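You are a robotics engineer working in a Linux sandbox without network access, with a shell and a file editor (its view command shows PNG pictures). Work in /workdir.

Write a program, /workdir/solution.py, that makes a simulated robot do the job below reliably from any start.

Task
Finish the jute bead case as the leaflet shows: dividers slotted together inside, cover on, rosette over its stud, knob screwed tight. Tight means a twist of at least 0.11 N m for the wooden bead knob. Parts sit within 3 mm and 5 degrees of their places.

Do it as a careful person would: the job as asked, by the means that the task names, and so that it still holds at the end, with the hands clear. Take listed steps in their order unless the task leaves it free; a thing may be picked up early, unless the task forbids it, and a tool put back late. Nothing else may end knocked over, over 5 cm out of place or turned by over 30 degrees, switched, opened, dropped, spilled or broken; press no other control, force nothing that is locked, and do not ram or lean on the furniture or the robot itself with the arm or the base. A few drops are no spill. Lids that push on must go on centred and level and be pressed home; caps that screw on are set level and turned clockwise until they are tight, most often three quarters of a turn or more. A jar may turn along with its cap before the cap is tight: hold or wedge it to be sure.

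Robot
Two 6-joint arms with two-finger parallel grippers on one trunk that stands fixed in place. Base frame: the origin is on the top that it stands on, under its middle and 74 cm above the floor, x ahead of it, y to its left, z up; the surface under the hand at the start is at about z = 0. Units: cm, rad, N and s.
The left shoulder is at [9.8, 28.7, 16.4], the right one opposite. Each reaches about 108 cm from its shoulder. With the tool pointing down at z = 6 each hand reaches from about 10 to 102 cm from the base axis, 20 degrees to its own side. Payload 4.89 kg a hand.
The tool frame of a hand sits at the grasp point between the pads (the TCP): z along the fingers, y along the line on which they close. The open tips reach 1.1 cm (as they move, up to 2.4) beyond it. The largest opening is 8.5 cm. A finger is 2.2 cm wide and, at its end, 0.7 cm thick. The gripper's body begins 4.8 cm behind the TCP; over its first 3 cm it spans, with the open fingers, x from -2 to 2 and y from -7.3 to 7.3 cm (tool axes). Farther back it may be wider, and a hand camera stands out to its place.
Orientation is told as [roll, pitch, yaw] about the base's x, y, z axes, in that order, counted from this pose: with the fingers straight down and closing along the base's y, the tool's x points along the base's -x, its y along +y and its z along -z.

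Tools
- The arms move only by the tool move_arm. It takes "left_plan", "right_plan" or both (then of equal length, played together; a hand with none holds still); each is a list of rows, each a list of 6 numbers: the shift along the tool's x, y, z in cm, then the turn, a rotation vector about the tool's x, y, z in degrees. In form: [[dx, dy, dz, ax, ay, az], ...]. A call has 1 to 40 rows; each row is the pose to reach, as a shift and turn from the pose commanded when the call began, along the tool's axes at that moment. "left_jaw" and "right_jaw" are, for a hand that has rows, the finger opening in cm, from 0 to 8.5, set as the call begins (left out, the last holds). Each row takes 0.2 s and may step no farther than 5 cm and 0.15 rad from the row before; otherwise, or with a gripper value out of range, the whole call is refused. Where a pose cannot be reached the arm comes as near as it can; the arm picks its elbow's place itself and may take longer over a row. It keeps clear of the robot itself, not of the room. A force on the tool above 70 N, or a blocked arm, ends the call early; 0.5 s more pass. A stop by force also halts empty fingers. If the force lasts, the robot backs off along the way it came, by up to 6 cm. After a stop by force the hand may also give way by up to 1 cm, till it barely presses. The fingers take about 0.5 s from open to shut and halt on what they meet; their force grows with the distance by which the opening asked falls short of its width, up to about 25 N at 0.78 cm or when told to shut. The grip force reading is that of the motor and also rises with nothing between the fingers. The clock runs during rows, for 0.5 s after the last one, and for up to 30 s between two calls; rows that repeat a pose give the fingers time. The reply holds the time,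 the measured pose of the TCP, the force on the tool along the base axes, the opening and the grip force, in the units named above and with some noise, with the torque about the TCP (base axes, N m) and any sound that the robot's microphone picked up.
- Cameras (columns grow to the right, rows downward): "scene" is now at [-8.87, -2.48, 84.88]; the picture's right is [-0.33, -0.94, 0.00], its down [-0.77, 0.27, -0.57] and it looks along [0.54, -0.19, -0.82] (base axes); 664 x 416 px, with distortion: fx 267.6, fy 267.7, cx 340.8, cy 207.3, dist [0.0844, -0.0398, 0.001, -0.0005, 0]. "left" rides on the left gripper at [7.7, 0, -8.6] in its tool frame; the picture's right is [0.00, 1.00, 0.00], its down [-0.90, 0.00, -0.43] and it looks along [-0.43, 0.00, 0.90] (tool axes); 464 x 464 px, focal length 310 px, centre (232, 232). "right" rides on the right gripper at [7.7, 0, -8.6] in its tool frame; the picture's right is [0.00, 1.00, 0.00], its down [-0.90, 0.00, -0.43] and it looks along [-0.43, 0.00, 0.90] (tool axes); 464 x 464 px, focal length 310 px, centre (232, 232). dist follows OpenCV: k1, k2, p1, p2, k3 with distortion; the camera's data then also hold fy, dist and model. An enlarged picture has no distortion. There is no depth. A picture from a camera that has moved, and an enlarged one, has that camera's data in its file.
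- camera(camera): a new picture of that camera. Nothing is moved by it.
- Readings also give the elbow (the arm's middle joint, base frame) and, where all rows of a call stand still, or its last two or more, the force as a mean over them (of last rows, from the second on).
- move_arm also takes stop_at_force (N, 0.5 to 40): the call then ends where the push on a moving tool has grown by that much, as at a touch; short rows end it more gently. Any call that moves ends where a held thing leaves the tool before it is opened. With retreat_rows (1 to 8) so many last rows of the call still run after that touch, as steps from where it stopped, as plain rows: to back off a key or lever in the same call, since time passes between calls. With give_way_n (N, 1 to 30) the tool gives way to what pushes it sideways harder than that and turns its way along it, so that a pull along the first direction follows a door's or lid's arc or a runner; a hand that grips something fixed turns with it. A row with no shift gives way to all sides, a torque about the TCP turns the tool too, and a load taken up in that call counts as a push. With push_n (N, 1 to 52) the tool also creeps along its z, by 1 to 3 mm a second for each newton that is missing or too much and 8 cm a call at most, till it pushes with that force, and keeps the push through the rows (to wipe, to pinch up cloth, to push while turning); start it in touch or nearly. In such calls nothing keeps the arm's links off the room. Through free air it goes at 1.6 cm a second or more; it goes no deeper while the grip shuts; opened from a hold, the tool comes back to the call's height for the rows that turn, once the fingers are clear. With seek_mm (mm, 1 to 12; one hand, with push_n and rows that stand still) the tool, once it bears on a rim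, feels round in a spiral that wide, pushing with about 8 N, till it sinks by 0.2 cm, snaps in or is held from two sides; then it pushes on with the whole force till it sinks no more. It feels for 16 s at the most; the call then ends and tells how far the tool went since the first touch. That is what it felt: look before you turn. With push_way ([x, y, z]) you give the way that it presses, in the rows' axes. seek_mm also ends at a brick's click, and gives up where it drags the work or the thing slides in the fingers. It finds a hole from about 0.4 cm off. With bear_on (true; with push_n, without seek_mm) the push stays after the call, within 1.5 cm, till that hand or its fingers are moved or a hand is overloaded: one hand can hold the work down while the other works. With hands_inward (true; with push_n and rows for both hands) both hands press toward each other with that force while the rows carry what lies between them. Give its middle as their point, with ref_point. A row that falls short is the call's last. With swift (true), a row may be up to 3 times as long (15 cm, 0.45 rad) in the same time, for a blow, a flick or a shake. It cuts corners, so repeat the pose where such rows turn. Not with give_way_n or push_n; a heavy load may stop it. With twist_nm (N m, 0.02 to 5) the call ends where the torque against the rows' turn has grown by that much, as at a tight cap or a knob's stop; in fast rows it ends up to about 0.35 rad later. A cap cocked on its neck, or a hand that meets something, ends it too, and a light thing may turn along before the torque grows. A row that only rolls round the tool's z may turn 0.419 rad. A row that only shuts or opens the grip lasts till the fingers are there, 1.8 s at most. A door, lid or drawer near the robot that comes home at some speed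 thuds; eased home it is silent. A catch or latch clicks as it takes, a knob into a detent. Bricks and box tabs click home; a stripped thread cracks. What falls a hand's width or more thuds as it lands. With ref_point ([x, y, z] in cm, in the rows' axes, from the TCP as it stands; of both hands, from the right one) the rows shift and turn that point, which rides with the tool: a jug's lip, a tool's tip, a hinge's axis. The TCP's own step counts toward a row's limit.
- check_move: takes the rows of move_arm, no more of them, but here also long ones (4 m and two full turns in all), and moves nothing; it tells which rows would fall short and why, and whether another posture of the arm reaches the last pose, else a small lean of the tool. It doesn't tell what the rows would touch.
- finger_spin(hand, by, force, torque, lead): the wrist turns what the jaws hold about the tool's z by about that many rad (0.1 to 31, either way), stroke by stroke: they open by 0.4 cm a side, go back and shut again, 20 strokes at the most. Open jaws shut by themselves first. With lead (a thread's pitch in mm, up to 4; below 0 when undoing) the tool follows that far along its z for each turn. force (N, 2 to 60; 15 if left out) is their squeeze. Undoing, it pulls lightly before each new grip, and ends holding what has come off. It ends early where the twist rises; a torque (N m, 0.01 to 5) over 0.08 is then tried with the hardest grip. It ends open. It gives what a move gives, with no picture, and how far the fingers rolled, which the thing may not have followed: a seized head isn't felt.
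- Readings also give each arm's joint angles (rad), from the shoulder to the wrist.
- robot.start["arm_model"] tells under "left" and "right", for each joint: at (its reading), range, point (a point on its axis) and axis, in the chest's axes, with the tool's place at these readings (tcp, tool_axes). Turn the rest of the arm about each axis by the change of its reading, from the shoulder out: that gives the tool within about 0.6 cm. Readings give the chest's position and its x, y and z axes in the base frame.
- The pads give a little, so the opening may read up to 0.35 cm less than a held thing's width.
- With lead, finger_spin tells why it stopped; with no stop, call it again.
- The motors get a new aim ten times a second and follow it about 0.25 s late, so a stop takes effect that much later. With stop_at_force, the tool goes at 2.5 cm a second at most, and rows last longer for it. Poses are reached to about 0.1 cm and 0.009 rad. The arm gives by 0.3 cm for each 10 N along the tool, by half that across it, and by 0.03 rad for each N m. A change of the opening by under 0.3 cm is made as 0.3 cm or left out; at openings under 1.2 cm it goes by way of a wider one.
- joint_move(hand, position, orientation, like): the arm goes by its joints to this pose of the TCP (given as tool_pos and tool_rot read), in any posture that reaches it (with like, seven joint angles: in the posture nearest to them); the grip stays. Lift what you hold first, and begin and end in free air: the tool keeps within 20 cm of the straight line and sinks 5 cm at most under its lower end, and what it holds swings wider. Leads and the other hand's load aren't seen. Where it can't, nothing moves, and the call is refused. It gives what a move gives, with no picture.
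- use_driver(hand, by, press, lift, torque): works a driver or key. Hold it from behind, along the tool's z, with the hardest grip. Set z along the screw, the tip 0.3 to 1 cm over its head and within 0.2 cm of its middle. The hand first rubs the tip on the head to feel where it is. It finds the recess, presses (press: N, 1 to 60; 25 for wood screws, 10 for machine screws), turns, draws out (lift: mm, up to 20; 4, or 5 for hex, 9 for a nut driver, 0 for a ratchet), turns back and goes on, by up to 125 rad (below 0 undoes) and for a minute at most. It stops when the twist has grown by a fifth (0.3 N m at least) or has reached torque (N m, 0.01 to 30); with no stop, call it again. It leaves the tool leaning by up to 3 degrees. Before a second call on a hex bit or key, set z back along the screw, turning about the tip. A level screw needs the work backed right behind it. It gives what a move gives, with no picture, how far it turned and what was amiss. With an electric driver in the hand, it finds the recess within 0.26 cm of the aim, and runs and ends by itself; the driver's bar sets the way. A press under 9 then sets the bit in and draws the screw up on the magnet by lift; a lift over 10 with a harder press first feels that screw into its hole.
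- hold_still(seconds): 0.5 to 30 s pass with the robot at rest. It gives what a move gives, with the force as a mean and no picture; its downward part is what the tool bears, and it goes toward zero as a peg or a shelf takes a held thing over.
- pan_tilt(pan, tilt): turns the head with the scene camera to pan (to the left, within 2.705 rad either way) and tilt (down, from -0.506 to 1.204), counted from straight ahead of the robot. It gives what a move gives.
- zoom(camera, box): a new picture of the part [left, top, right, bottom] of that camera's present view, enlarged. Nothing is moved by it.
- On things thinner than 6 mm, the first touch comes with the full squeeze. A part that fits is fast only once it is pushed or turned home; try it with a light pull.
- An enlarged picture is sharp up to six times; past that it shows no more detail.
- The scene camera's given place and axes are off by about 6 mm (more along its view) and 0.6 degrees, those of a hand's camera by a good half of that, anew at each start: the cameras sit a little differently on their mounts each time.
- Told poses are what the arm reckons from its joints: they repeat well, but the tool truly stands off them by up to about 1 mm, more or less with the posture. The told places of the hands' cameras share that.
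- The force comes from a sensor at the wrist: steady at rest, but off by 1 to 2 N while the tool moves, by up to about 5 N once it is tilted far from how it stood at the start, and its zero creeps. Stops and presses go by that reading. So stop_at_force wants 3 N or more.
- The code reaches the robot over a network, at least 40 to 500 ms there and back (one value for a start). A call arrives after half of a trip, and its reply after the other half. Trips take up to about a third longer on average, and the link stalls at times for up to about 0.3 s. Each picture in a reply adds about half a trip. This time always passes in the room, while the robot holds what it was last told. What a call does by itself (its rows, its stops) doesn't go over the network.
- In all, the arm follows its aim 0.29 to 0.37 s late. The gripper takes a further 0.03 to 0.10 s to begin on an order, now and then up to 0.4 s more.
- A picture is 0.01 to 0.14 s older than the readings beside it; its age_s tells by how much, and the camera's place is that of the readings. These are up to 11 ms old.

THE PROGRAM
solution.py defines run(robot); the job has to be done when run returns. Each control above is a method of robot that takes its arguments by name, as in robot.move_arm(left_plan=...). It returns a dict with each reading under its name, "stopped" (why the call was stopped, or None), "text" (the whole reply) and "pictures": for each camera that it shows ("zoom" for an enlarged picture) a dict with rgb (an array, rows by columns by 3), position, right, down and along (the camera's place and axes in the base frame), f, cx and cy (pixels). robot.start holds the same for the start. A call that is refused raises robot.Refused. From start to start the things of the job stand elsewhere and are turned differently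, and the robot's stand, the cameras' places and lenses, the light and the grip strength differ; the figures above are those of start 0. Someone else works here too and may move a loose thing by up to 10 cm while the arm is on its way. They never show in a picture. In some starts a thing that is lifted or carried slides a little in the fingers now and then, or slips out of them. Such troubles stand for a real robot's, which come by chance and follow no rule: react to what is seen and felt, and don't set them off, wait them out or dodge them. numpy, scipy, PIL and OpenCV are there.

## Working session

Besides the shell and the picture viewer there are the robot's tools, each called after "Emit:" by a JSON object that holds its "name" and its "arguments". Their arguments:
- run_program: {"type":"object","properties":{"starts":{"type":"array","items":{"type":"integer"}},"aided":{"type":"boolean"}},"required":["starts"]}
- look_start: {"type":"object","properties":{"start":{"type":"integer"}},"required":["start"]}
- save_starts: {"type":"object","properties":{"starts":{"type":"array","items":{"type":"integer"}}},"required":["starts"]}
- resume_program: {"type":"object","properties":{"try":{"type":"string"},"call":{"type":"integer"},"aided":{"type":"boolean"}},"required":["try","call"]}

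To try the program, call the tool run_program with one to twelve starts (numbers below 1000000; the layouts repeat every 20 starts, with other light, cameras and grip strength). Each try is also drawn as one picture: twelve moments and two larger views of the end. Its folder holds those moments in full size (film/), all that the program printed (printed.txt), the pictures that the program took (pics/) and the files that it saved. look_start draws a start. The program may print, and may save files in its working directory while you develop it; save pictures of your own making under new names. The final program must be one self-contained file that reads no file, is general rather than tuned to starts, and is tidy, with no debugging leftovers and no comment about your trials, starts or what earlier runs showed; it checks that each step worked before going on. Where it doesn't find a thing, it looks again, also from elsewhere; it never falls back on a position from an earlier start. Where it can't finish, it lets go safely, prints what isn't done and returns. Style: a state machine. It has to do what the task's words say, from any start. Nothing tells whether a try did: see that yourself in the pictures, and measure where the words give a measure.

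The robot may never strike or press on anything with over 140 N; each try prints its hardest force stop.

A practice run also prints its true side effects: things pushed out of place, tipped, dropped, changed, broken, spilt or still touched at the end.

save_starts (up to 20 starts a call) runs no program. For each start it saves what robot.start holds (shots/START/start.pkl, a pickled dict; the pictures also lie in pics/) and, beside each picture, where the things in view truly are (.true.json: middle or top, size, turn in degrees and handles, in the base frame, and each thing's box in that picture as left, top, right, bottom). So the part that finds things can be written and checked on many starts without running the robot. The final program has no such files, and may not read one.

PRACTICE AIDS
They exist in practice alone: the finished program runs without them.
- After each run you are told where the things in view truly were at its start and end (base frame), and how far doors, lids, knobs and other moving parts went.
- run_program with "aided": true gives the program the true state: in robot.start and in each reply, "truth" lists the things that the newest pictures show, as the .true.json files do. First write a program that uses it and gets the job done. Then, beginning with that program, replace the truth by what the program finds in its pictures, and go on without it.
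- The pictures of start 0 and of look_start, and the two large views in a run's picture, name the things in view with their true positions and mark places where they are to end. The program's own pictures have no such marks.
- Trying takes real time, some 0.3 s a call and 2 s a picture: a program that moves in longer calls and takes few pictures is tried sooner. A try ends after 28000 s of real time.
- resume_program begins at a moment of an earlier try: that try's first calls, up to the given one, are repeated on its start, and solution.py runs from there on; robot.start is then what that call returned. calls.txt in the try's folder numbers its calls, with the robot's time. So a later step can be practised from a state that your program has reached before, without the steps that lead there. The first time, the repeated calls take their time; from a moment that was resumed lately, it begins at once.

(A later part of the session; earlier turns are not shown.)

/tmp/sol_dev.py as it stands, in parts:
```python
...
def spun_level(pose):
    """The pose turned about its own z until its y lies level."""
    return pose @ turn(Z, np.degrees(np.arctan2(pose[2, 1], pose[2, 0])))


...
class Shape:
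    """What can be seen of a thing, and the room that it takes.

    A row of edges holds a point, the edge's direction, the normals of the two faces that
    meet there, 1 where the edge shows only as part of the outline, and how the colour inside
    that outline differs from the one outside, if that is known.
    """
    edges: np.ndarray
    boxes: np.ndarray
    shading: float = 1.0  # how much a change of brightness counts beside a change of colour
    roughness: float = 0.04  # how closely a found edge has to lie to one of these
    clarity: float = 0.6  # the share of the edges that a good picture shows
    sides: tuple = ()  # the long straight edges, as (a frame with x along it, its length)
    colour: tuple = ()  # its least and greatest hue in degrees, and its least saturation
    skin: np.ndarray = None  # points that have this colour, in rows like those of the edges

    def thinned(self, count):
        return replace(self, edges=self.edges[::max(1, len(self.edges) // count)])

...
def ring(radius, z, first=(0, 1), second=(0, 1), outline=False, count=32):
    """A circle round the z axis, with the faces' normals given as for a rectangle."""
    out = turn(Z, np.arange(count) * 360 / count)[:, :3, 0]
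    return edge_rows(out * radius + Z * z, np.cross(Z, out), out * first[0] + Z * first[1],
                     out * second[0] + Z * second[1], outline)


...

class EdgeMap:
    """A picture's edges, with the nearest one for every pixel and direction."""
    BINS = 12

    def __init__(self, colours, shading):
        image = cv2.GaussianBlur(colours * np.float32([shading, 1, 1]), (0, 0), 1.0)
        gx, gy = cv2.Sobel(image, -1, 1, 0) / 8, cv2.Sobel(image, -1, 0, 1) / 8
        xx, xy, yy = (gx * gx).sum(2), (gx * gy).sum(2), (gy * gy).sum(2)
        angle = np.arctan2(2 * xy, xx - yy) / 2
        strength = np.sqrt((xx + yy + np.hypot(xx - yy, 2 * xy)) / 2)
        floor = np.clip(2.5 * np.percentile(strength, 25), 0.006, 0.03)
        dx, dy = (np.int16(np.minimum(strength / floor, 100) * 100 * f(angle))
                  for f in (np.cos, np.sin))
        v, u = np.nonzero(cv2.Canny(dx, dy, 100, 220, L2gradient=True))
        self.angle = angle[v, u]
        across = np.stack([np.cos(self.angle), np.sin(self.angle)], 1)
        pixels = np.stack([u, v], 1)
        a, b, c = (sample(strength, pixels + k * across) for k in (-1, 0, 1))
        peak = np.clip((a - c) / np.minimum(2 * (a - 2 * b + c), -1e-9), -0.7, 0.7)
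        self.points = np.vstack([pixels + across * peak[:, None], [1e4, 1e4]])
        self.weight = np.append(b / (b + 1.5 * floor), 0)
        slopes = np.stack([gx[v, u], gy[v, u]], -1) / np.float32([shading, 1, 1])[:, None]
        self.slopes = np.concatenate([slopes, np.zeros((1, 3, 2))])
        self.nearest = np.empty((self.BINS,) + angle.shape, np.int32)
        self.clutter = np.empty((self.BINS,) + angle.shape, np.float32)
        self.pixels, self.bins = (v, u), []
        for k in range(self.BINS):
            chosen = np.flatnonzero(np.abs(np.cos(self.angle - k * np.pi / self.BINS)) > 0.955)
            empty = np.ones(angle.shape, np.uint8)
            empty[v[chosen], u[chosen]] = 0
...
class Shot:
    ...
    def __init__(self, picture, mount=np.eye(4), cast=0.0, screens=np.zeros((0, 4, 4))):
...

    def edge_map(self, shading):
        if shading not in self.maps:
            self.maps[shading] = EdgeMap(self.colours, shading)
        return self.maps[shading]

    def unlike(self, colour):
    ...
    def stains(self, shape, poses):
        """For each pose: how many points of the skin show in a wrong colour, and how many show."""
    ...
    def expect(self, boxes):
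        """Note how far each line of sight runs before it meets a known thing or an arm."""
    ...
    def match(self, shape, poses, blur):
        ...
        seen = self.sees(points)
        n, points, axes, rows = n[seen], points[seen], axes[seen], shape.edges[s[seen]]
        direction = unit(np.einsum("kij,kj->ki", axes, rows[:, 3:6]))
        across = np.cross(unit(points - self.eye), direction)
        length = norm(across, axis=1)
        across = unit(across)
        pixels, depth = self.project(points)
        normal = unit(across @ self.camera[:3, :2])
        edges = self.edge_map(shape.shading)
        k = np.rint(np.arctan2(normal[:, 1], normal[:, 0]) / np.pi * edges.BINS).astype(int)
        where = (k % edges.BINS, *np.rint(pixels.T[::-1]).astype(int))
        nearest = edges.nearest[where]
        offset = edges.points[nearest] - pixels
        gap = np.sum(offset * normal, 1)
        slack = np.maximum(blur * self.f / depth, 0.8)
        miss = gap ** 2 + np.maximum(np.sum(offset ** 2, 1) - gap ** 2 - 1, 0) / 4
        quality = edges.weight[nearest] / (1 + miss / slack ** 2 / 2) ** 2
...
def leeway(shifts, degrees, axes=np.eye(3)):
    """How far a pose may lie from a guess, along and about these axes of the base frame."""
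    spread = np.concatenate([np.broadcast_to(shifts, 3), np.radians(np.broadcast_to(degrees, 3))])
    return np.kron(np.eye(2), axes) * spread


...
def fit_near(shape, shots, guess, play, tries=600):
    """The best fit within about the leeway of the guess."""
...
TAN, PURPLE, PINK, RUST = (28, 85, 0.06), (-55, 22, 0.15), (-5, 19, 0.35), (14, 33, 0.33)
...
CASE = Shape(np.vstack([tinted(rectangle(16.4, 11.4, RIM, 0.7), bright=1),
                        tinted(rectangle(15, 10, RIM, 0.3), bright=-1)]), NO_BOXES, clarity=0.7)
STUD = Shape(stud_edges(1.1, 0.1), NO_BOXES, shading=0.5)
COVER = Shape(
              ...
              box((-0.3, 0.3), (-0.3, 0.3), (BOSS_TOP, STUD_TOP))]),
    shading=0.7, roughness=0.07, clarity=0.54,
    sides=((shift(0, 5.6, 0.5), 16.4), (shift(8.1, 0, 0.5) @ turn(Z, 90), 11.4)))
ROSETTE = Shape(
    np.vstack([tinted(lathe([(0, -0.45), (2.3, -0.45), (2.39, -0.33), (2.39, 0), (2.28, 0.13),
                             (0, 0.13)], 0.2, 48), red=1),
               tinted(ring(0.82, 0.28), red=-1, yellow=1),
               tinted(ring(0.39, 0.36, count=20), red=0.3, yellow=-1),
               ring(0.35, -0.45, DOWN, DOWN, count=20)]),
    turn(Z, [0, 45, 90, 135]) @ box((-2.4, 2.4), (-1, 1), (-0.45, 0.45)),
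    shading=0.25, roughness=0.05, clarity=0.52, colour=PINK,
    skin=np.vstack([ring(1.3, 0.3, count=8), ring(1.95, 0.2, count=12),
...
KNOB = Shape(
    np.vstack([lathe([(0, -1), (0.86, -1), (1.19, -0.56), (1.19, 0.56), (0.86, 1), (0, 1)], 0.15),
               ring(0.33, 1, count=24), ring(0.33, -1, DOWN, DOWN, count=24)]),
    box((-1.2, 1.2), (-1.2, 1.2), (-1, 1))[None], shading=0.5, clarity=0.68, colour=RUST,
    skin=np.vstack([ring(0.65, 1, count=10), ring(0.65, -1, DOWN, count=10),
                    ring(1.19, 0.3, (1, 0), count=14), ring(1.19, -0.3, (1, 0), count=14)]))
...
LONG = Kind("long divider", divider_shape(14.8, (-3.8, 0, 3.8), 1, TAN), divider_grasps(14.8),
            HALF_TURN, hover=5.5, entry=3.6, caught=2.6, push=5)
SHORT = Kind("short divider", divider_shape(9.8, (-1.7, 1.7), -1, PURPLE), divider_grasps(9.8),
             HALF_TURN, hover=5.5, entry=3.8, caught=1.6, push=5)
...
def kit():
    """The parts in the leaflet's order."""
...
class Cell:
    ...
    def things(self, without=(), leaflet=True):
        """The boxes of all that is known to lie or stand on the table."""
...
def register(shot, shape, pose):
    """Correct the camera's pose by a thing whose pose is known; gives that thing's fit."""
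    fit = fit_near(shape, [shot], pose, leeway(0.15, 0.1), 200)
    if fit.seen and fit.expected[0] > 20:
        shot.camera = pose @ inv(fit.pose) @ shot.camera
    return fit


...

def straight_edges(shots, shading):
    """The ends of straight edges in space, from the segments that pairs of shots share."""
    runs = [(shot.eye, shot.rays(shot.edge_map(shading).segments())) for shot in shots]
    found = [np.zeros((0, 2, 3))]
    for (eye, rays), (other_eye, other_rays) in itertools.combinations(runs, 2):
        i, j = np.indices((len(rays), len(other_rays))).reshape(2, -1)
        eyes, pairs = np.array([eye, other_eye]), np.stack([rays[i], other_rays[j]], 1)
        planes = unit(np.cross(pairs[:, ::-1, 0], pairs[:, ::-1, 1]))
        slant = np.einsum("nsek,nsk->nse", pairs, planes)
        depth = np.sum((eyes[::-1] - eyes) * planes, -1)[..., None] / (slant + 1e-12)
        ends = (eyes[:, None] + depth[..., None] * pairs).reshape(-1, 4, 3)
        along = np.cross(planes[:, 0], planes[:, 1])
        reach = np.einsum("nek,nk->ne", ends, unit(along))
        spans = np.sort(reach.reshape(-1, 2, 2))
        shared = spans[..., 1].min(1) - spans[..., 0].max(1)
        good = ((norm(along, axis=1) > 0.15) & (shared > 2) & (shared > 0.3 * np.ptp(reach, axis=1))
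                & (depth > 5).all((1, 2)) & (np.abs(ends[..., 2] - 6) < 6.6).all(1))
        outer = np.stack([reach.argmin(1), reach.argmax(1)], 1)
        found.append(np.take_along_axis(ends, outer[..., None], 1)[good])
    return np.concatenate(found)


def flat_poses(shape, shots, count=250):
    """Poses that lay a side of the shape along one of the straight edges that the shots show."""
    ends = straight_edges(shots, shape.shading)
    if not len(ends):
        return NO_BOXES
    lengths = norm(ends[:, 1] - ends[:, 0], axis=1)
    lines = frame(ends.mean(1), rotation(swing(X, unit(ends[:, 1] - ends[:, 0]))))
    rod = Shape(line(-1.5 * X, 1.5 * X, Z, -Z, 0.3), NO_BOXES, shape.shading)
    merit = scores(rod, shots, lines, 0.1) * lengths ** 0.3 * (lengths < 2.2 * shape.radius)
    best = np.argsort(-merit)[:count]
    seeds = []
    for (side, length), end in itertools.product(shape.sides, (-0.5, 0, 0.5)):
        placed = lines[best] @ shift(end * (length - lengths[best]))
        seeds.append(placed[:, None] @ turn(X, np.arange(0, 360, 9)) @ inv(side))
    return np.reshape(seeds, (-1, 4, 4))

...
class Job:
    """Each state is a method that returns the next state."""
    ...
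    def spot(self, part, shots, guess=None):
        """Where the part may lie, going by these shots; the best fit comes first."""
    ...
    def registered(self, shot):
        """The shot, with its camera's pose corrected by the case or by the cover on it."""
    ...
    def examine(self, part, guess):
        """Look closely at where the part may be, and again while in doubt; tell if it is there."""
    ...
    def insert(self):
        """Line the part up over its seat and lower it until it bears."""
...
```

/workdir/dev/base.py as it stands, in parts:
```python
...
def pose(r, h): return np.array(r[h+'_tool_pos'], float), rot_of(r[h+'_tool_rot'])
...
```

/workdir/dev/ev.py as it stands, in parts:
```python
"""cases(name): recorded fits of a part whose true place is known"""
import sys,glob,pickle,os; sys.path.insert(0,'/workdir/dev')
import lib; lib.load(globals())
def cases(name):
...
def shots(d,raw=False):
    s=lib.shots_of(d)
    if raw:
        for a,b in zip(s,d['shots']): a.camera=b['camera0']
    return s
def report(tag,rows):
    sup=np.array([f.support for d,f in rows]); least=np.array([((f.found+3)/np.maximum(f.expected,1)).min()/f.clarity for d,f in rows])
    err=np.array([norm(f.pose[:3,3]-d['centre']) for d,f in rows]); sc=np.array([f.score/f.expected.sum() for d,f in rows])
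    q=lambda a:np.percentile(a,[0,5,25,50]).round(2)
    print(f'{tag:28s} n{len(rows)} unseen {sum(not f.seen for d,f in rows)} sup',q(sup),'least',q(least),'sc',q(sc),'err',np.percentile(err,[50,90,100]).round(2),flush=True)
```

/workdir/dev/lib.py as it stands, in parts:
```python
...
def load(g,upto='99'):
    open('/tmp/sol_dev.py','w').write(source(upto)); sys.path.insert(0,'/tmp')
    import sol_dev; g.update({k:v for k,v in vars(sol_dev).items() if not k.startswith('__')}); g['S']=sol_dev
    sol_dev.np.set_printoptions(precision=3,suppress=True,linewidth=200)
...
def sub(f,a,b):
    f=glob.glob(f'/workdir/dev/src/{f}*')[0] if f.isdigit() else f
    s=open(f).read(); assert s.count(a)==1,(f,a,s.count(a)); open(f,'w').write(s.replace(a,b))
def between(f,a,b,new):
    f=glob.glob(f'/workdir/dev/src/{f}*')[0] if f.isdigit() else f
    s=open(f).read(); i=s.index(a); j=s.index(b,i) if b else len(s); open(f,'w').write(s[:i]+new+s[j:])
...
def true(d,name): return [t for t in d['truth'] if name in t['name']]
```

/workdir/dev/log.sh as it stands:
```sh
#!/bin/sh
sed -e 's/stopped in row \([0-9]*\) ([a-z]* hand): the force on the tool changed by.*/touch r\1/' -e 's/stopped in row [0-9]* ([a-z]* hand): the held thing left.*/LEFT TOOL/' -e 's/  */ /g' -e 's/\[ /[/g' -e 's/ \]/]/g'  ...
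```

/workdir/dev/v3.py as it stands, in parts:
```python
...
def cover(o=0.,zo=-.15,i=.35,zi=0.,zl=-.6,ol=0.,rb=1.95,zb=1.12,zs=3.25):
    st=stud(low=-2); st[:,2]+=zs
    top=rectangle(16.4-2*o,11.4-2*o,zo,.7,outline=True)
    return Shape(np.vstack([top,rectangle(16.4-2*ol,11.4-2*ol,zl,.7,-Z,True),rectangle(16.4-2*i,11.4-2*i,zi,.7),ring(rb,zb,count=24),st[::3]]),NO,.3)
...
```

```bash
cd /workdir && cp -r dev/src /tmp/src_ctx2 && cat > /tmp/e.py <<'E'
import sys; sys.path.insert(0,'dev')
from lib import sub,between
sub('20','''    def __init__(self, colours, shading):
        image = cv2.GaussianBlur(colours * np.float32([shading, 1, 1]), (0, 0), 1.0)
''','''    def __init__(self, colours, contrasts, blur):
        mix = np.float32(np.diag(contrasts) @ CONTRAST_AXES)
        image = cv2.GaussianBlur(colours @ mix.T, (0, 0), blur)
''')
sub('20','''slopes = np.stack([gx[v, u], gy[v, u]], -1) / np.float32([shading, 1, 1])[:, None]''','''slopes = inv(mix) @ np.stack([gx[v, u], gy[v, u]], -1)''')
sub('20','''class EdgeMap:''','''# From a shot's brightness, redness and yellowness to brightness, brownness and pinkness.
CONTRAST_AXES = np.array([(1, 0, 0), (0, 0.8, 0.6), (0, 0.6, -0.8)])


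class EdgeMap:''')
sub('20','''    def edge_map(self, shading):
        if shading not in self.maps:
            self.maps[shading] = EdgeMap(self.colours, shading)
        return self.maps[shading]
''','''    def edge_map(self, shape):
        key = shape.contrasts
        if key not in self.maps:
            blur = max(shape.grain * self.f / np.median(self.depth), 1.0)
            self.maps[key] = EdgeMap(self.colours, key, blur)
        return self.maps[key]
''')
sub('20','self.edge_map(shape.shading)','self.edge_map(shape)')
sub('20','''    shading: float = 1.0  # how much a change of brightness counts beside a change of colour
''','''    contrasts: tuple = (1, 1, 1)  # how much changes in brightness, brownness and pinkness count
    grain: float = 0.0  # the size of the detail that is blurred away
''')
sub('60','def straight_edges(shots, shading):','def straight_edges(shape, shots):')
sub('60','shot.edge_map(shading)','shot.edge_map(shape)')
sub('60','straight_edges(shots, shape.shading)','straight_edges(shape, shots)')
sub('60','NO_BOXES, shape.shading)','NO_BOXES, shape.contrasts)')
sub('30','NO_BOXES, shading=0.5)','NO_BOXES, contrasts=(0.5, 1, 1))')
sub('30','shading=0.7,','contrasts=(0.7, 1, 1),')
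sub('30','shading=0.25,','contrasts=(0.25, 1, 1),')
sub('30','shading=0.5,','contrasts=(0.5, 1, 1),')
E
python3 /tmp/e.py; grep -n shading dev/src/*; cat > /tmp/t.py <<'E'
import sys; sys.path.insert(0,'/workdir/dev')
from ev import *
name=sys.argv[1]; shape=dict(knob=KNOB,rosette=ROSETTE)[name]
C=cases(name)
if name=='rosette':
    e=shape.edges.copy(); k=(e[:,13:]==(0,1,0)).all(1); e[k,13:]=(0,0.6,-0.8); s2=replace(shape,edges=e)
    V={'base':shape,'tint':s2}
    for c in((.25,1,1),(.15,.5,1.5),(.1,.25,2)):
        for g in(0,0.04): V[f'{c} {g}']=replace(s2,contrasts=c,grain=g)
else:
    V={}
    for c in((.5,1,1),(.3,1,1),(.5,1,2)):
        for g in(0,0.03): V[f'{c} {g}']=replace(shape,contrasts=c,grain=g)
for tag,s in V.items():
    rows=[(d,fit_near(s,shots(d,d['top']),d['pose'],leeway(0.15,3),100)) for d in C]
    for top in (1,0): report(f'{tag} top{top}',[r for r in rows if r[1].expected.min()>25 and r[0]['top']==top])
E
export OMP_NUM_THREADS=1; (python3 /tmp/t.py rosette > /tmp/a.log & python3 /tmp/t.py knob > /tmp/b.log; wait); cat /tmp/a.log /tmp/b.log
```

```text
base top1                    n36 unseen 4 sup [0.48 0.58 0.69 0.76] least [0.33 0.48 0.58 0.77] sc [0.01 0.04 0.09 0.13] err [0.09 0.16 0.28]
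base top0                    n46 unseen 0 sup [0.76 0.85 1.02 1.06] least [0.7  0.72 1.01 1.1 ] sc [0.19 0.25 0.28 0.31] err [0.17 0.24 0.57]
tint top1                    n36 unseen 0 sup [0.69 0.7  0.78 0.88] least [0.54 0.6  0.76 0.91] sc [0.08 0.09 0.15 0.2 ] err [0.1  0.14 0.28]
tint top0                    n46 unseen 0 sup [0.76 0.85 1.02 1.07] least [0.7  0.74 1.01 1.11] sc [0.2  0.26 0.28 0.31] err [0.17 0.24 0.57]
(0.25, 1, 1) 0 top1          n36 unseen 0 sup [0.69 0.7  0.78 0.88] least [0.54 0.6  0.76 0.91] sc [0.08 0.09 0.15 0.2 ] err [0.1  0.14 0.28]
(0.25, 1, 1) 0 top0          n46 unseen 0 sup [0.76 0.85 1.02 1.07] least [0.7  0.74 1.01 1.11] sc [0.2  0.26 0.28 0.31] err [0.17 0.24 0.57]
(0.25, 1, 1) 0.04 top1       n36 unseen 2 sup [0.58 0.62 0.73 0.84] least [0.47 0.54 0.62 0.88] sc [0.04 0.08 0.14 0.19] err [0.1  0.15 0.28]
(0.25, 1, 1) 0.04 top0       n46 unseen 0 sup [0.76 0.85 1.02 1.09] least [0.7  0.78 1.01 1.12] sc [0.2  0.26 0.3  0.33] err [0.16 0.24 0.57]
(0.15, 0.5, 1.5) 0 top1      n36 unseen 0 sup [0.73 0.76 0.89 0.99] least [0.59 0.65 0.88 1.05] sc [0.1  0.13 0.2  0.26] err [0.1  0.14 0.28]
(0.15, 0.5, 1.5) 0 top0      n46 unseen 0 sup [0.79 0.9  1.03 1.11] least [0.71 0.81 1.05 1.13] sc [0.23 0.26 0.31 0.33] err [0.17 0.24 0.59]
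(0.15, 0.5, 1.5) 0.04 top1   n36 unseen 0 sup [0.7  0.75 0.9  0.97] least [0.57 0.6  0.85 1.05] sc [0.12 0.14 0.22 0.26] err [0.11 0.14 0.29]
(0.15, 0.5, 1.5) 0.04 top0   n46 unseen 0 sup [0.79 0.9  1.05 1.13] least [0.71 0.83 1.04 1.17] sc [0.23 0.26 0.33 0.36] err [0.16 0.24 0.59]
(0.1, 0.25, 2) 0 top1        n36 unseen 0 sup [0.76 0.82 0.94 1.05] least [0.57 0.67 0.87 1.06] sc [0.13 0.16 0.23 0.29] err [0.1  0.16 0.28]
(0.1, 0.25, 2) 0 top0        n46 unseen 0 sup [0.79 0.92 1.04 1.14] least [0.71 0.9  1.07 1.17] sc [0.24 0.28 0.32 0.35] err [0.17 0.24 0.6 ]
(0.1, 0.25, 2) 0.04 top1     n36 unseen 0 sup [0.73 0.8  0.91 1.03] least [0.57 0.64 0.86 1.05] sc [0.13 0.16 0.24 0.28] err [0.11 0.15 0.29]
(0.1, 0.25, 2) 0.04 top0     n46 unseen 0 sup [0.79 0.92 1.05 1.15] least [0.71 0.9  1.05 1.18] sc [0.24 0.28 0.35 0.37] err [0.16 0.24 0.6 ]
(0.5, 1, 1) 0 top1           n56 unseen 1 sup [0.61 0.69 0.8  0.87] least [0.57 0.65 0.79 0.88] sc [0.2  0.25 0.32 0.36] err [0.1  0.13 0.15]
(0.5, 1, 1) 0 top0           n45 unseen 0 sup [0.66 0.72 0.95 1.05] least [0.72 0.74 0.89 1.07] sc [0.26 0.29 0.37 0.45] err [0.11 0.19 0.28]
(0.5, 1, 1) 0.03 top1        n56 unseen 2 sup [0.61 0.63 0.75 0.81] least [0.57 0.62 0.73 0.8 ] sc [0.18 0.23 0.29 0.33] err [0.09 0.13 0.15]
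(0.5, 1, 1) 0.03 top0        n45 unseen 0 sup [0.66 0.72 0.91 1.02] least [0.66 0.72 0.88 1.06] sc [0.26 0.28 0.37 0.45] err [0.11 0.19 0.28]
(0.3, 1, 1) 0 top1           n56 unseen 0 sup [0.63 0.66 0.78 0.82] least [0.5  0.64 0.74 0.83] sc [0.18 0.24 0.3  0.34] err [0.09 0.13 0.15]
(0.3, 1, 1) 0 top0           n45 unseen 0 sup [0.64 0.72 0.9  1.03] least [0.65 0.73 0.83 1.04] sc [0.24 0.29 0.36 0.44] err [0.11 0.19 0.27]
(0.3, 1, 1) 0.03 top1        n56 unseen 2 sup [0.61 0.63 0.72 0.78] least [0.45 0.58 0.71 0.78] sc [0.17 0.22 0.27 0.31] err [0.09 0.13 0.15]
(0.3, 1, 1) 0.03 top0        n45 unseen 0 sup [0.64 0.72 0.85 0.99] least [0.65 0.67 0.83 1.02] sc [0.24 0.28 0.37 0.42] err [0.11 0.19 0.27]
(0.5, 1, 2) 0 top1           n56 unseen 1 sup [0.6  0.67 0.81 0.9 ] least [0.5  0.68 0.81 0.93] sc [0.2  0.27 0.33 0.38] err [0.1  0.12 0.15]
(0.5, 1, 2) 0 top0           n45 unseen 0 sup [0.65 0.72 0.9  1.04] least [0.69 0.72 0.86 1.04] sc [0.25 0.29 0.37 0.44] err [0.11 0.19 0.28]
(0.5, 1, 2) 0.03 top1        n56 unseen 1 sup [0.6  0.67 0.77 0.84] least [0.52 0.65 0.77 0.85] sc [0.18 0.24 0.31 0.34] err [0.1  0.13 0.15]
(0.5, 1, 2) 0.03 top0        n45 unseen 0 sup [0.65 0.72 0.9  1.  ] least [0.64 0.69 0.86 1.04] sc [0.25 0.28 0.36 0.44] err [0.11 0.19 0.27]
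```

```bash
cd /workdir && cat > /tmp/e.py <<'E'
import sys; sys.path.insert(0,'dev')
from lib import sub,between
sub('20','colours, contrasts, blur):','colours, contrasts):')
sub('20','(0, 0), blur)','(0, 0), 1.0)')
between('20','    def edge_map(self, shape):','    def stains(','''    def edge_map(self, shape):
        if shape.contrasts not in self.maps:
            self.maps[shape.contrasts] = EdgeMap(self.colours, shape.contrasts)
        return self.maps[shape.contrasts]

    def unlike(self, colour):
        """Which pixels are plainly not of this colour, with allowance for glare."""
        if colour not in self.maps:
            _, red, yellow = cv2.GaussianBlur(self.colours, (0, 0), 1.5).transpose(2, 0, 1)
            hue, saturation = np.degrees(np.arctan2(yellow, red)), np.hypot(red, yellow)
            (low, high, least), peak = colour, self.rgb.max(2)
            off = np.maximum(low - hue, hue - high)
            self.maps[colour] = np.where(peak > 235, (off > 25) & (saturation > 0.1),
                                         ((off > 0) | (saturation < least)) & (peak > 30))
        return self.maps[colour]

''')
sub('20','''    grain: float = 0.0  # the size of the detail that is blurred away
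''','')
sub('30','(0, 0.13)], 0.2, 48), red=1),','(0, 0.13)], 0.2, 48), red=0.6, yellow=-0.8),')
sub('30','contrasts=(0.25, 1, 1),','contrasts=(0.1, 0.25, 2),')
sub('30','''[None], contrasts=(0.5, 1, 1), clarity=0.68, colour=RUST,''','''[None], contrasts=(0.5, 1, 1.5), clarity=0.62,
    colour=RUST,''')
between('70','    def registered(self, shot):','    def examine(','''    def registered(self, shot):
        """The shot, with its camera's pose corrected by the case while its rim is bare."""
        if not self.cell.cover.done and self.part is not self.cell.cover:
            register(shot, CASE, self.cell.board)
        return shot

''')
E
python3 /tmp/e.py; cat > dev/neg.py <<'E'
"""neg.py NAME STEP: spot a part in recorded shots of other parts; prints false and true fits"""
import sys; sys.path.insert(0,'/workdir/dev')
from ev import *
import types
name=sys.argv[1]; idx=dict(rosette=6,knob=7,cover=5,long=1,short=4)[name]; k=0; F=[]; G=[]
for p in sorted(glob.glob('/workdir/data/0[3-9]*.pkl')):
    for i,d in pickle.load(open(p,'rb')).items():
        if not d['tag'].startswith('spot') or d['part'] is None: continue
        k+=1
        if k%int(sys.argv[2]) and not (d['name']==name and d['support']<0.9): continue
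        c=Cell.__new__(Cell); c.parts=kit(); c.cover=c.parts[5]; c.board=d['board']; c.leaflet=d['leaflet']
        for q,po,dn in zip(c.parts,d['poses'],d['done']): q.pose=po; q.done=dn
        part=c.parts[idx]; part.pose=None
        sh=[s.expect(c.things()) for s in shots(d,c.cover.done)]
        fits=Job.spot(types.SimpleNamespace(cell=c),part,sh)
        for f in fits[:1]:
            e=min([norm(f.pose[:3,3]+1.6*Z*(name=='cover')-t['centre']) for t in lib.true(d,name)]+[99])
            (G if e<1 else F).append((f.score,f.support))
            if e>=1 and f.seen: print(p[-11:-4],i,'FALSE',f'e {e:.1f} sup {f.support:.2f} st {f.stained:.2f} sc {f.score:.0f}',f.found.round(),f.expected.round(),f.pose[:3,3].round(1),flush=True)
print('false',len(F),'true',len(G),np.percentile(G,[0,10,50],axis=0).T)
E
export OMP_NUM_THREADS=1; (python3 dev/neg.py rosette 3 > /tmp/a.log & python3 dev/neg.py knob 3 > /tmp/b.log; wait); cat /tmp/a.log /tmp/b.log
```

```text
start42 21 FALSE e 60.9 sup 0.66 st 0.00 sc 16 [27. 12.] [55. 57.] [33.7 21.   4.1]
start44 38 FALSE e 73.1 sup 0.97 st 0.00 sc 7 [12.  0.] [24.  0.] [38.4 40.3  1.5]
start44 59 FALSE e 40.2 sup 0.71 st 0.00 sc 4 [8. 1.] [14. 11.] [ 33.2 -33.7   1.3]
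start45 14 FALSE e 67.1 sup 0.68 st 0.00 sc 6 [ 0. 12.] [ 0. 34.] [43.7 27.2  1.5]
start45 24 FALSE e 63.5 sup 0.62 st 0.00 sc 10 [11. 17.] [44. 42.] [35.3 25.8  4.6]
start45 49 FALSE e 37.5 sup 0.98 st 0.00 sc 5 [0. 9.] [ 0. 17.] [36.1 -1.8  4.4]
start46 17 FALSE e 5.8 sup 0.65 st 0.00 sc 8 [ 0. 16.] [ 0. 49.] [ 19.9 -41.5   0.6]
start46 27 FALSE e 58.3 sup 0.71 st 0.00 sc 13 [13. 18.] [28. 57.] [32.8 20.9  3.9]
start47 7 FALSE e 39.3 sup 0.83 st 0.00 sc 10 [18.  0.] [39.  3.] [29.3  2.   3.4]
start47 28 FALSE e 57.6 sup 0.77 st 0.00 sc 4 [0. 7.] [ 0. 17.] [44.8 16.2  1. ]
start49 10 FALSE e 72.0 sup 0.92 st 0.00 sc 5 [7. 0.] [13.  0.] [38.8 38.9  1.8]
start50 7 FALSE e 65.9 sup 0.81 st 0.00 sc 5 [6. 3.] [10. 11.] [34.9 16.5  2.9]
start51 42 FALSE e 27.5 sup 0.75 st 0.00 sc 3 [7. 0.] [17.  0.] [30.6 -4.9  3.4]
start52 42 FALSE e 11.9 sup 0.69 st 0.00 sc 10 [18.  2.] [38. 15.] [ 33.6 -37.5   2.3]
start52 69 FALSE e 15.5 sup 0.63 st 0.00 sc 5 [ 0.  0.  0. 10.] [ 0.  0.  0. 31.] [36.1 14.6  2.8]
start52 71 FALSE e 25.1 sup 0.82 st 0.00 sc 13 [17. 11.] [42. 23.] [34.9 25.1  4. ]
start52 74 FALSE e 41.8 sup 0.85 st 0.00 sc 4 [0. 0. 7.] [ 0.  0. 16.] [18.3 39.2  1.5]
start52 76 FALSE e 7.4 sup 0.72 st 0.00 sc 8 [17.  9.] [43. 25.] [29.4  7.3  8.5]
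start52 77 FALSE e 3.1 sup 0.63 st 0.17 sc 9 [23. 13.] [45. 64.] [30.5  1.5 10.4]
start52 90 FALSE e 31.0 sup 0.70 st 0.00 sc 5 [ 2. 11.] [ 8. 30.] [ 26.5 -29.2   2.2]
start53 7 FALSE e 62.2 sup 0.66 st 0.00 sc 9 [17.  1.] [43.  9.] [44.6 18.8  1.7]
start53 20 FALSE e 48.9 sup 0.63 st 0.00 sc 9 [ 0.  0. 18.] [ 0.  0. 55.] [47.1  3.   1.2]
start53 39 FALSE e 48.9 sup 0.77 st 0.00 sc 12 [ 0. 22.] [ 0. 55.] [34.8  7.8  2.5]
start53 68 FALSE e 49.3 sup 0.64 st 0.00 sc 3 [0. 5. 2.] [ 0. 17.  5.] [31.7  9.   3.9]
start53 83 FALSE e 54.4 sup 0.64 st 0.00 sc 5 [ 0. 12.] [ 0. 37.] [29.1 14.5  3.2]
start53 98 FALSE e 1.0 sup 0.79 st 0.04 sc 14 [22. 12.] [42. 40.] [32.3 -4.4  9.3]
false 62 true 17 [[ 9.424 27.67  45.359]
 [ 0.69   0.8    1.031]]
start42 42 FALSE e 23.1 sup 0.97 st 0.11 sc 14 [21.  0.] [34.  0.] [ 37.3 -43.8   1.9]
start43 7 FALSE e 43.7 sup 0.67 st 0.19 sc 12 [27.  0.] [66.  0.] [28.   7.2  7. ]
start43 81 FALSE e 14.5 sup 0.78 st 0.00 sc 10 [ 0. 18.  0.  0.] [ 0. 37.  0.  0.] [21.   5.4  2.2]
start44 38 FALSE e 68.6 sup 0.81 st 0.20 sc 14 [23.  0.] [45.  0.] [38.8 39.4  2. ]
start46 7 FALSE e 76.1 sup 1.05 st 0.33 sc 13 [20.  0.] [31.  0.] [39.8 29.3  2.1]
start46 37 FALSE e 92.6 sup 0.82 st 0.07 sc 14 [ 0. 22.] [ 0. 44.] [45.8 45.7  0.7]
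start47 7 FALSE e 31.7 sup 1.13 st 0.00 sc 17 [ 0. 23.] [ 0. 33.] [ 43.5 -14.5   2.3]
start48 37 FALSE e 50.7 sup 1.21 st 0.00 sc 17 [ 0. 23.] [ 0. 30.] [43.4 24.8  2.3]
start49 10 FALSE e 71.9 sup 1.33 st 0.00 sc 9 [13.  0.] [15.  0.] [38.4 39.8  2. ]
start49 52 FALSE e 13.5 sup 0.63 st 0.38 sc 15 [20. 29.] [61. 66.] [ 23.3 -30.6   2.4]
start50 7 FALSE e 33.8 sup 0.80 st 0.00 sc 12 [ 0. 20.] [ 0. 41.] [ 46.9 -10.6   1.1]
start50 16 FALSE e 42.2 sup 0.89 st 0.17 sc 15 [ 0.  0. 23.  0.] [ 0.  0. 37.  5.] [34.3 -1.7  7.6]
start50 19 FALSE e 53.8 sup 0.72 st 0.00 sc 12 [20.  0.  0.] [45.  0.  0.] [48.6  9.6  1.9]
start50 34 FALSE e 74.4 sup 0.90 st 0.11 sc 12 [ 0. 19.] [ 9. 25.] [29.9 30.6  1.3]
start52 75 FALSE e 24.9 sup 0.71 st 0.16 sc 12 [ 1.  0. 21.] [ 9.  0. 43.] [44.9 20.3  0.8]
start53 7 FALSE e 54.2 sup 0.86 st 0.10 sc 14 [22.  0.] [42.  0.] [44.2 20.   1.2]
start53 34 FALSE e 44.0 sup 0.91 st 0.07 sc 15 [23.  0.] [42.  0.] [44.1  8.5  1.3]
start53 39 FALSE e 42.5 sup 0.65 st 0.36 sc 12 [ 0. 28.] [ 4. 66.] [36.  10.6  2.7]
start53 83 FALSE e 42.4 sup 0.65 st 0.38 sc 10 [ 0. 26.] [ 0. 66.] [29.  12.3  2.9]
false 53 true 29 [[ 4.662 10.083 38.393]
 [ 0.421  0.503  0.81 ]]
```

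```bash
cd /workdir && cat > /tmp/e.py <<'E'
import sys; sys.path.insert(0,'dev')
from lib import sub,between
sub('70','''            if best.seen and best.support > 0.8 and not moved:
                break
        if best.seen:
            part.pose = spun_level(best.pose) if part.on else best.pose
        return best.seen
''','''            confirmed = best.seen and np.sum(best.found > 10) > 1 and not moved
            if confirmed and best.support > 0.85:
                break
        if confirmed:
            part.pose = spun_level(best.pose) if part.on else best.pose
        return confirmed
''')
sub('30','''ring(1.95, 0.2, count=12),
''','''ring(1.95, 0.2, count=12),
                    ring(2.39, -0.15, (1, 0), count=20),
''')
E
python3 /tmp/e.py; sed -i 's/if e>=1 and f.seen:/if e>=1 and f.seen and (f.found>10).sum()>1:/' dev/neg.py; export OMP_NUM_THREADS=1; (python3 dev/neg.py rosette 3 > /tmp/a.log & python3 dev/neg.py cover 9 > /tmp/b.log; wait); cat /tmp/a.log /tmp/b.log;  W=150 dev/log.sh runs/034_start53 | awk '/Setback/&&!p{p=1} p' | grep -v -E 'measure|check |is seen' | head -48
```

```text
start52 78 FALSE e 1.4 sup 0.65 st 0.15 sc 4 [19. 11.] [47. 44.] [32.   1.   9.5]
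start53 98 FALSE e 1.0 sup 0.79 st 0.03 sc 14 [22. 12.] [42. 40.] [32.3 -4.4  9.3]
false 62 true 17 [[ 9.424 27.67  45.359]
 [ 0.784  0.823  1.031]]
start42 57 FALSE e 25.3 sup 0.89 st 0.00 sc 16 [18. 10.  9.] [44. 14. 21.] [ 22.  -27.4   6.2]
start44 14 FALSE e 44.8 sup 0.84 st 0.00 sc 34 [27. 40.] [85. 61.] [27.6 28.8  8.2]
start45 14 FALSE e 36.3 sup 0.76 st 0.00 sc 37 [41. 37.] [93. 97.] [30.8 14.8  7.6]
start48 27 FALSE e 41.7 sup 0.64 st 0.00 sc 20 [28. 23.] [69. 79.] [32.6 20.6  8.1]
start48 73 FALSE e 7.2 sup 0.98 st 0.00 sc 20 [23. 28.] [40. 57.] [36.9 -0.4 11.8]
start50 70 FALSE e 7.9 sup 0.73 st 0.00 sc 8 [11. 17.] [32. 39.] [ 33.6 -10.3  13.9]
start51 63 FALSE e 4.4 sup 0.73 st 0.00 sc 8 [15. 16.] [40. 39.] [32.3 -0.2 10.4]
start52 63 FALSE e 5.2 sup 0.86 st 0.00 sc 19 [29. 26.] [59. 60.] [30.1 -0.9 10.4]
start52 86 FALSE e 1.1 sup 0.73 st 0.00 sc 25 [27. 27. 26.] [63. 57. 83.] [33.   0.5  5.1]
start53 53 FALSE e 38.1 sup 1.00 st 0.00 sc 34 [32. 24.] [71. 34.] [33.2 11.3  9.2]
false 19 true 3 [[100.663 102.871 111.703]
 [  0.845   0.862   0.931]]
Setback: the long divider slipped out of the left hand
[note_drop] [search]  #62 f9 spot [97, 96, 69, 67, 56, 52] long x3 sup 0.99 st 0.00 [54 33 51]/[66 62 70] sc 97 [32.38 8.93 2.79] tilt 0.4 yaw -179.3 
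 #68 f10 spot [60, 20] long x2 sup 0.94 st 0.00 [49 39]/[66 69] sc 60 [32.4 8.92 2.81] tilt 0.2 yaw -179.2 ERR [-0.1 -0.08 0.01] T 0 yaw 0
[reach] [close]  #71 f11 close long x1 sup 1.28 st 0.00 [32]/[35] sc 23 [32.41 8.93 2.81] tilt 0.2 yaw -179.2 ERR [-0.09 -0.07 0.01] T 0 yaw 0
[insert]  #84 left [34.18, -4.49, 6.04] F [-0.4, -0.3, 1.0] w 0.27 touch r21
[find]  #94 f17 spot [51, 43] long x2 sup 0.79 st 0.00 [48 32]/[68 77] sc 52 [32.57 14.46 3.05] tilt 0.9 yaw -179.2 ERR [0.07 -0.04 0.25] T 0 yaw 0
 #97 f18 spot [61] long x3 sup 0.71 st 0.00 [46 34 23]/[68 77 63] sc 61 [32.56 14.47 3.06] tilt 0.7 yaw -179.2 ERR [0.06 -0.03 0.26] T 0 yaw 0
 #100 f19 spot [69, 5] long x4 sup 0.65 st 0.00 [48 14 26 38]/[68 77 63 71] UNSEEN sc 70 [32.52 14.32 2.82] tilt 0.2 yaw -179.5 ERR [0.02 -0.18 0.02] 
[search]  #109 f20 spot [66, 60, 48, 48, 45, 45] long x3 sup 0.78 st 0.00 [20 39 45]/[67 56 67] sc 66 [32.39 14.44 3.06] tilt 0.9 yaw 0.5 ERR [-0.11 -
 #115 f21 spot [54, 0] long x2 sup 0.96 st 0.00 [33 47]/[60 60] sc 55 [32.37 14.38 2.82] tilt 0.4 yaw 0.5 ERR [-0.13 -0.12 0.02] T 0 yaw 0
[reach] [close]  #118 f22 close long x1 sup 1.23 st 0.00 [48]/[56] sc 36 [32.37 14.45 2.82] tilt 0.4 yaw 0.6 ERR [-0.13 -0.05 0.02] T 0 yaw 0
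[insert]  #133 left [30.82, -4.49, 6.09] F [-0.4, 0.1, 1.0] w 0.27 touch r21
[find]  #143 f28 spot [42] short x2 sup 0.85 st 0.00 [34 32]/[53 58] sc 43 [32.59 20.04 3.16] tilt 6.3 yaw -179.2 ERR [0.09 0.04 0.36] T 0 yaw 0
[reach] [close]  #146 f29 close short x1 sup 1.17 st 0.00 [37]/[45] sc 27 [32.59 19.8 3.16] tilt 6.2 yaw -179.4 ERR [0.09 -0.2 0.36] T 0 yaw 0
 #150 left [32.62, 20.09, 11.4] F [-0.4, -0.4, -0.9] w 0.0 LEFT TOOL
Setback: the short divider slipped out of the left hand
[note_drop] [search]  #159 f30 spot [64, 56, 54, 46, 45, 43] short x3 sup 0.75 st 0.00 [39 45 17]/[75 68 49] sc 64 [32.38 21.8 2.11] tilt 112.9 yaw -1
 #165 f31 spot [53, 32, 26, 19, 17] short x2 sup 0.90 st 0.00 [34 46]/[57 70] sc 53 [32.57 21.81 1.66] tilt 112.8 yaw -179.3 ERR [0.07 -0.09 -0.04] T 
[reach] [close]  #168 f32 close short x1 sup 1.10 st 0.00 [43]/[56] sc 30 [32.41 21.84 1.66] tilt 112.7 yaw -179.2 ERR [-0.09 -0.06 -0.04] T 113 yaw 0
[carry_over] [hand_over] [set_down]  #174 left [30.12, 17.32, 13.16] F [-0.9, 0.2, -0.3] w 0.0 LEFT TOOL
Setback: the short divider slipped out of the left hand
[note_drop] [search]  #183 f33 spot [94, 75, 61, 48, 41, 41] short x3 sup 0.94 st 0.00 [54 34 45]/[75 61 66] sc 95 [29.87 18.19 1.74] tilt 71.2 yaw -1
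 #189 f34 spot [57, 48] short x2 sup 0.90 st 0.00 [37 50]/[68 69] sc 57 [29.89 18.08 1.76] tilt 71.2 yaw -171.5 ERR [0.09 -0.12 -0.14] T 70 yaw 8
[reach] [shove] [review]  #198 f35 review jute x2 sup 0.94 st 0.00 [78 89]/[126 128] sc 114 [32.49 -4.61 3.49] tilt 0.0 yaw 90.2 ERR [-0.01 -0.01 -0.0
[find] [search]  #207 f36 spot [58, 33, 29, 29, 28, 24] short x3 sup 0.67 st 0.00 [36 33 29]/[77 73 57] sc 58 [27.38 17.97 1.49] tilt 66.1 yaw -174.3 
 #213 f37 spot [60, 39] short x2 sup 0.95 st 0.00 [40 52]/[66 72] sc 61 [27.23 18.08 2.09] tilt 69.3 yaw -174.2 ERR [-0.27 -0.02 0.29] T 70 yaw 5
[reach] [close]  #216 f38 close short x1 sup 1.02 st 0.00 [45]/[63] sc 31 [27.28 18.02 2.08] tilt 69.4 yaw -173.8 ERR [-0.22 -0.08 0.28] T 70 yaw 5
 #218 left [23.89, 16.9, 3.94] F [-0.5, 0.1, 0.2] w 4.84 touch r11
Setback: the fingers did not get hold of the short divider
[find]  #227 f39 spot [71, 52] short x2 sup 1.03 st 0.00 [62 38]/[78 61] sc 71 [27.43 18.17 1.97] tilt 68.2 yaw -175.6 ERR [-0.07 -0.03 0.17] T 68 yaw
[reach] [shove] [review]  #242 f40 review jute x2 sup 0.85 st 0.00 [90 64]/[134 124] sc 103 [32.45 -4.56 3.5] tilt 0.0 yaw 90.3 ERR [-0.05 0.04 0.] T 
[find] [search]  #251 f41 spot [25, 24, 23, 21, 21, 21] short x3 sup 0.60 st 0.00 [9 15 29]/[32 45 49] UNSEEN sc 26 [33.62 5.44 7.85] tilt 129.1 yaw -
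 #265 f42 spot [-8, -8, -9, -12, -12, -14] short x2 sup 0.31 st 0.75 [20 6]/[58 66] UNSEEN sc -8 [33.78 4.6 8.28] tilt 136.6 yaw -174.1 ERR [8.58 -13.
 #269 f43 spot [-11, -13, -20, -22, -22, -22] short x2 sup 0.30 st 0.69 [23 6]/[73 62] UNSEEN sc -11 [33.23 5.23 7.08] tilt 65.6 yaw 174.9 ERR [8.03 -
 #278 f44 spot [66, 41, 41, 39, 38, 34] short x3 sup 0.77 st 0.00 [28 42 32]/[69 60 60] sc 67 [25.36 18.44 1.5] tilt 88.9 yaw -2.9 ERR [0.16 -0.06 -0.
 #284 f45 spot [45] short x2 sup 0.81 st 0.00 [53 21]/[70 60] sc 46 [25.26 18.49 1.53] tilt 89.5 yaw -3.0 ERR [0.06 -0.01 -0.07] T 90 yaw -3
[reach] [close]  #287 f46 close short x1 sup 0.97 st 0.00 [40]/[59] sc 28 [25.18 18.41 1.53] tilt 89.5 yaw -2.9 ERR [-0.02 -0.09 -0.07] T 90 yaw -3
 #289 left [28.97, 18.23, 4.17] F [0.0, 1.4, -1.6] w 4.72 touch r11
[carry_over] [hand_over] [close]  #297 f47 close short x2 sup 0.96 st 0.00 [27 38]/[41 56] sc 45 [22.08 0.07 14.09] tilt 45.2 yaw -163.3 ERR [-0.02 -0
[insert]  #314 right [35.91, -8.35, 6.13] F [-1.7, -0.9, 1.7] w 0.27 touch r20
[find]  #324 f53 spot [48] short x2 sup 0.94 st 0.00 [35 37]/[53 56] sc 49 [32.59 25.36 2.95] tilt 3.6 yaw -180.0 ERR [0.09 -0.04 0.15] T 0 yaw 0
[reach] [close]  #327 f54 close short x1 sup 0.96 st 0.00 [31]/[46] sc 20 [32.58 25.58 2.95] tilt 3.4 yaw -179.4 ERR [0.08 0.18 0.15] T 0 yaw 0
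 #331 left [32.63, 25.68, 11.52] F [-0.2, 0.0, -0.9] w 0.0 LEFT TOOL
Setback: the short divider slipped out of the left hand
[note_drop] [search]  #340 f55 spot [55, 47, 34, 32, 29, 29] short x3 sup 0.84 st 0.00 [30 30 26]/[42 48 55] sc 56 [32.39 25.38 2.42] tilt 1.0 yaw -17
 #346 f56 spot [45] short x2 sup 0.95 st 0.00 [40 29]/[50 54] sc 46 [32.41 25.34 2.81] tilt 0.9 yaw -179.4 ERR [-0.09 -0.16 0.01] T 1 yaw 0
[reach] [close]  #349 f57 close short x1 sup 1.25 st 0.00 [38]/[44] sc 29 [32.41 25.44 2.81] tilt 0.8 yaw -179.3 ERR [-0.09 -0.06 0.01] T 1 yaw 0
[insert]  #366 left [32.34, -4.65, 6.09] F [-0.3, -0.6, 0.3] w 0.27 touch r21
```

```bash
cd /workdir && grep -h mount runs/034_start*/log.txt | cut -c1-150 | sed 's/  */ /g; s/board.*ERR//; s/true.*//' | paste - - ; sed -i 's/t=T\[0\];/t=min(T,key=lambda t:norm(t["centre"]-d["pose"][:3,3]));/' dev/ev.py; cat > /tmp/t.py <<'E'
import sys; sys.path.insert(0,'/workdir/dev')
from ev import *
for name in sys.argv[1:]:
  shape=dict(long=LONG.shape,short=SHORT.shape,knob=KNOB,rosette=ROSETTE)[name]
  for tag in ('spot','check','measure'):
    C=[d for d in cases(name) if d['tag'].startswith(tag) and not d['top']]
    for raw in (0,1) if C else ():
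        rows=[(d,fit_near(shape,shots(d,raw),d['pose'],leeway(0.25,3),300)) for d in C]
        report(f'{name} {tag} raw{raw}',rows)
E
export OMP_NUM_THREADS=1; (python3 /tmp/t.py long knob rosette > /tmp/a.log & python3 /tmp/t.py short > /tmp/b.log; wait); cat /tmp/a.log /tmp/b.log
```

```text
 mount 4 [0.32 0.44 0.11] [ 0.05 -0.02 -0.01]  [-0.02 -0.02 0.01] 	 mount 4 [-0.06 -0.11 0.27] [-0.09 -0.05 -0.07]  [-0.02 0.01 0.01] 
 mount 4 [ 0.21 -0.01 0.15] [ 0.06 -0.02 -0.06]  [-0. -0.03 0.02] 	 mount 4 [-0.31 -0.1 -0.39] [-0.07 -0.15 -0.1 ]  [-0.04 -0.02 0.01] 
 mount 4 [-0.11 0.92 0.1 ] [-0.07 0.44 0.15]  [-0.04 -0.06 -0. ] 	 mount 4 [-0.03 0.03 -0.46] [-0.49 -0.05 -0.02]  [ 0.04 -0.02 0. ] 
 mount 4 [-0.28 0.23 0.36] [ 0.06 -0.05 -0.03]  [0. 0.01 0.01] 	 mount 4 [-0.1 0.04 0.31] [-0.23 0.13 0.03]  [ 0.08 -0.07 0.01] 
 mount 4 [-0.18 -0.13 0.09] [-0.03 -0.25 -0.07]  [-0.04 0.04 0.01] 	 mount 4 [-0.46 -0.14 -0.42] [-0.22 0.02 0.08]  [-0.02 0.02 -0.01] 
 mount 4 [-0.03 -0.18 -0.02] [-0.04 0.19 0.08]  [0.01 0. 0. ] 	 mount 4 [-0.27 -0.26 0.07] [-0.01 0.05 0.02]  [0.01 0.04 0. ] 
 mount 4 [ 0.3 -0.39 0.25] [0.05 0.07 0.04]  [0.07 0.04 0.01] 	 mount 4 [-0.64 -0.08 -0.64] [-0.09 -0.02 0.02]  [-0. 0.03 -0. ] 
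 mount 4 [ 0.09 -0.1 -0.27] [ 0.03 -0.1 -0.02]  [-0.02 0. 0.01] 	 mount 4 [-0.42 0.13 -0.23] [ 0.09 0.13 -0. ]  [-0.01 0.04 0.02] 
 mount 4 [-0.2 -0.2 0.27] [-0.2 -0.2 -0.07]  [-0.08 0.02 -0. ] 	 mount 4 [ 0.03 0.12 -0.25] [-0.19 -0.11 -0.07]  [-0.08 -0.08 0. ] 
 mount 4 [-0.26 0.16 -0.15] [ 0.14 -0.04 0.05]  [ 0.02 -0.06 0.01] 	 mount 4 [-0.14 0.25 -0.49] [ 0.19 -0.06 -0.05]  [ 0.05 -0.04 0.01] 
 mount 4 [-0.19 -0.01 0.2 ] [-0.06 -0.23 -0.08]  [-0.01 -0.04 -0.01] 	 mount 4 [-0.35 -0.31 -0.26] [ 0.07 -0.12 -0.06]  [ 0.07 -0.1 -0.01] 
 mount 4 [ 0.25 -0.27 0.22] [-0.09 -0.29 -0.09]  [-0.02 0.03 0. ] 	 mount 4 [-0.16 0.26 -0.05] [-0.21 -0.17 0.03]  [-0.02 -0.09 -0.02] 
long spot raw0               n48 unseen 4 sup [0.65 0.69 0.79 0.89] least [0.3  0.38 0.69 0.89] sc [0.25 0.28 0.35 0.41] err [0.11 0.25 0.32]
long spot raw1               n48 unseen 5 sup [0.64 0.68 0.81 0.89] least [0.32 0.41 0.79 0.88] sc [0.25 0.27 0.36 0.41] err [0.1  0.24 0.33]
long check raw0              n24 unseen 0 sup [0.87 0.88 0.95 0.99] least [0.81 0.85 0.9  0.99] sc [0.4  0.41 0.45 0.48] err [0.09 0.13 0.14]
long check raw1              n24 unseen 0 sup [0.83 0.88 0.93 0.98] least [0.82 0.87 0.9  1.  ] sc [0.38 0.4  0.44 0.48] err [0.09 0.24 0.31]
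long measure raw0            n24 unseen 1 sup [0.71 0.82 0.89 0.96] least [0.69 0.78 0.9  0.99] sc [0.3  0.32 0.41 0.46] err [0.08 0.12 0.13]
long measure raw1            n24 unseen 1 sup [0.66 0.83 0.9  0.97] least [0.63 0.81 0.91 1.01] sc [0.27 0.35 0.42 0.47] err [0.08 0.15 0.15]
knob spot raw0               n27 unseen 0 sup [0.72 0.76 0.93 1.07] least [0.77 0.8  0.91 1.04] sc [0.26 0.3  0.34 0.42] err [0.12 0.22 0.35]
knob spot raw1               n27 unseen 0 sup [0.73 0.75 0.93 1.03] least [0.76 0.78 0.86 1.04] sc [0.26 0.3  0.34 0.42] err [0.13 0.19 0.36]
knob measure raw0            n13 unseen 0 sup [0.9  0.94 1.03 1.07] least [0.84 0.89 1.07 1.12] sc [0.3  0.32 0.37 0.41] err [0.09 0.15 0.17]
knob measure raw1            n13 unseen 0 sup [0.9  0.9  0.96 1.05] least [0.84 0.89 1.   1.08] sc [0.3  0.3  0.32 0.41] err [0.08 0.14 0.17]
rosette spot raw0            n24 unseen 0 sup [0.8  0.88 1.02 1.06] least [0.78 0.89 1.03 1.08] sc [0.24 0.28 0.29 0.35] err [0.17 0.24 0.67]
rosette spot raw1            n24 unseen 0 sup [0.84 0.93 1.02 1.04] least [0.8  0.9  1.04 1.07] sc [0.26 0.29 0.31 0.35] err [0.14 0.23 0.35]
rosette measure raw0         n12 unseen 0 sup [0.97 1.03 1.12 1.14] least [0.84 0.97 1.13 1.18] sc [0.24 0.27 0.32 0.33] err [0.13 0.2  0.27]
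rosette measure raw1         n12 unseen 0 sup [0.87 0.92 1.03 1.12] least [0.67 0.76 0.99 1.14] sc [0.19 0.22 0.26 0.32] err [0.16 0.27 0.33]
short spot raw0              n56 unseen 3 sup [0.67 0.76 0.87 0.94] least [0.21 0.53 0.84 0.96] sc [0.28 0.33 0.4  0.44] err [0.1  0.27 0.39]
short spot raw1              n56 unseen 3 sup [0.75 0.77 0.87 0.94] least [0.21 0.53 0.84 0.96] sc [0.32 0.34 0.4  0.44] err [0.1  0.25 0.39]
short check raw0             n36 unseen 0 sup [0.75 0.85 0.91 0.96] least [0.69 0.76 0.9  0.96] sc [0.32 0.38 0.43 0.46] err [0.1  0.17 0.22]
short check raw1             n36 unseen 0 sup [0.75 0.84 0.92 0.96] least [0.69 0.76 0.89 0.96] sc [0.32 0.38 0.43 0.47] err [0.14 0.28 0.43]
short measure raw0           n37 unseen 0 sup [0.81 0.84 0.87 0.91] least [0.84 0.9  0.93 0.98] sc [0.36 0.38 0.4  0.43] err [0.1  0.17 0.25]
short measure raw1           n37 unseen 0 sup [0.81 0.84 0.87 0.91] least [0.87 0.89 0.93 0.98] sc [0.36 0.38 0.4  0.43] err [0.12 0.22 0.34]
```

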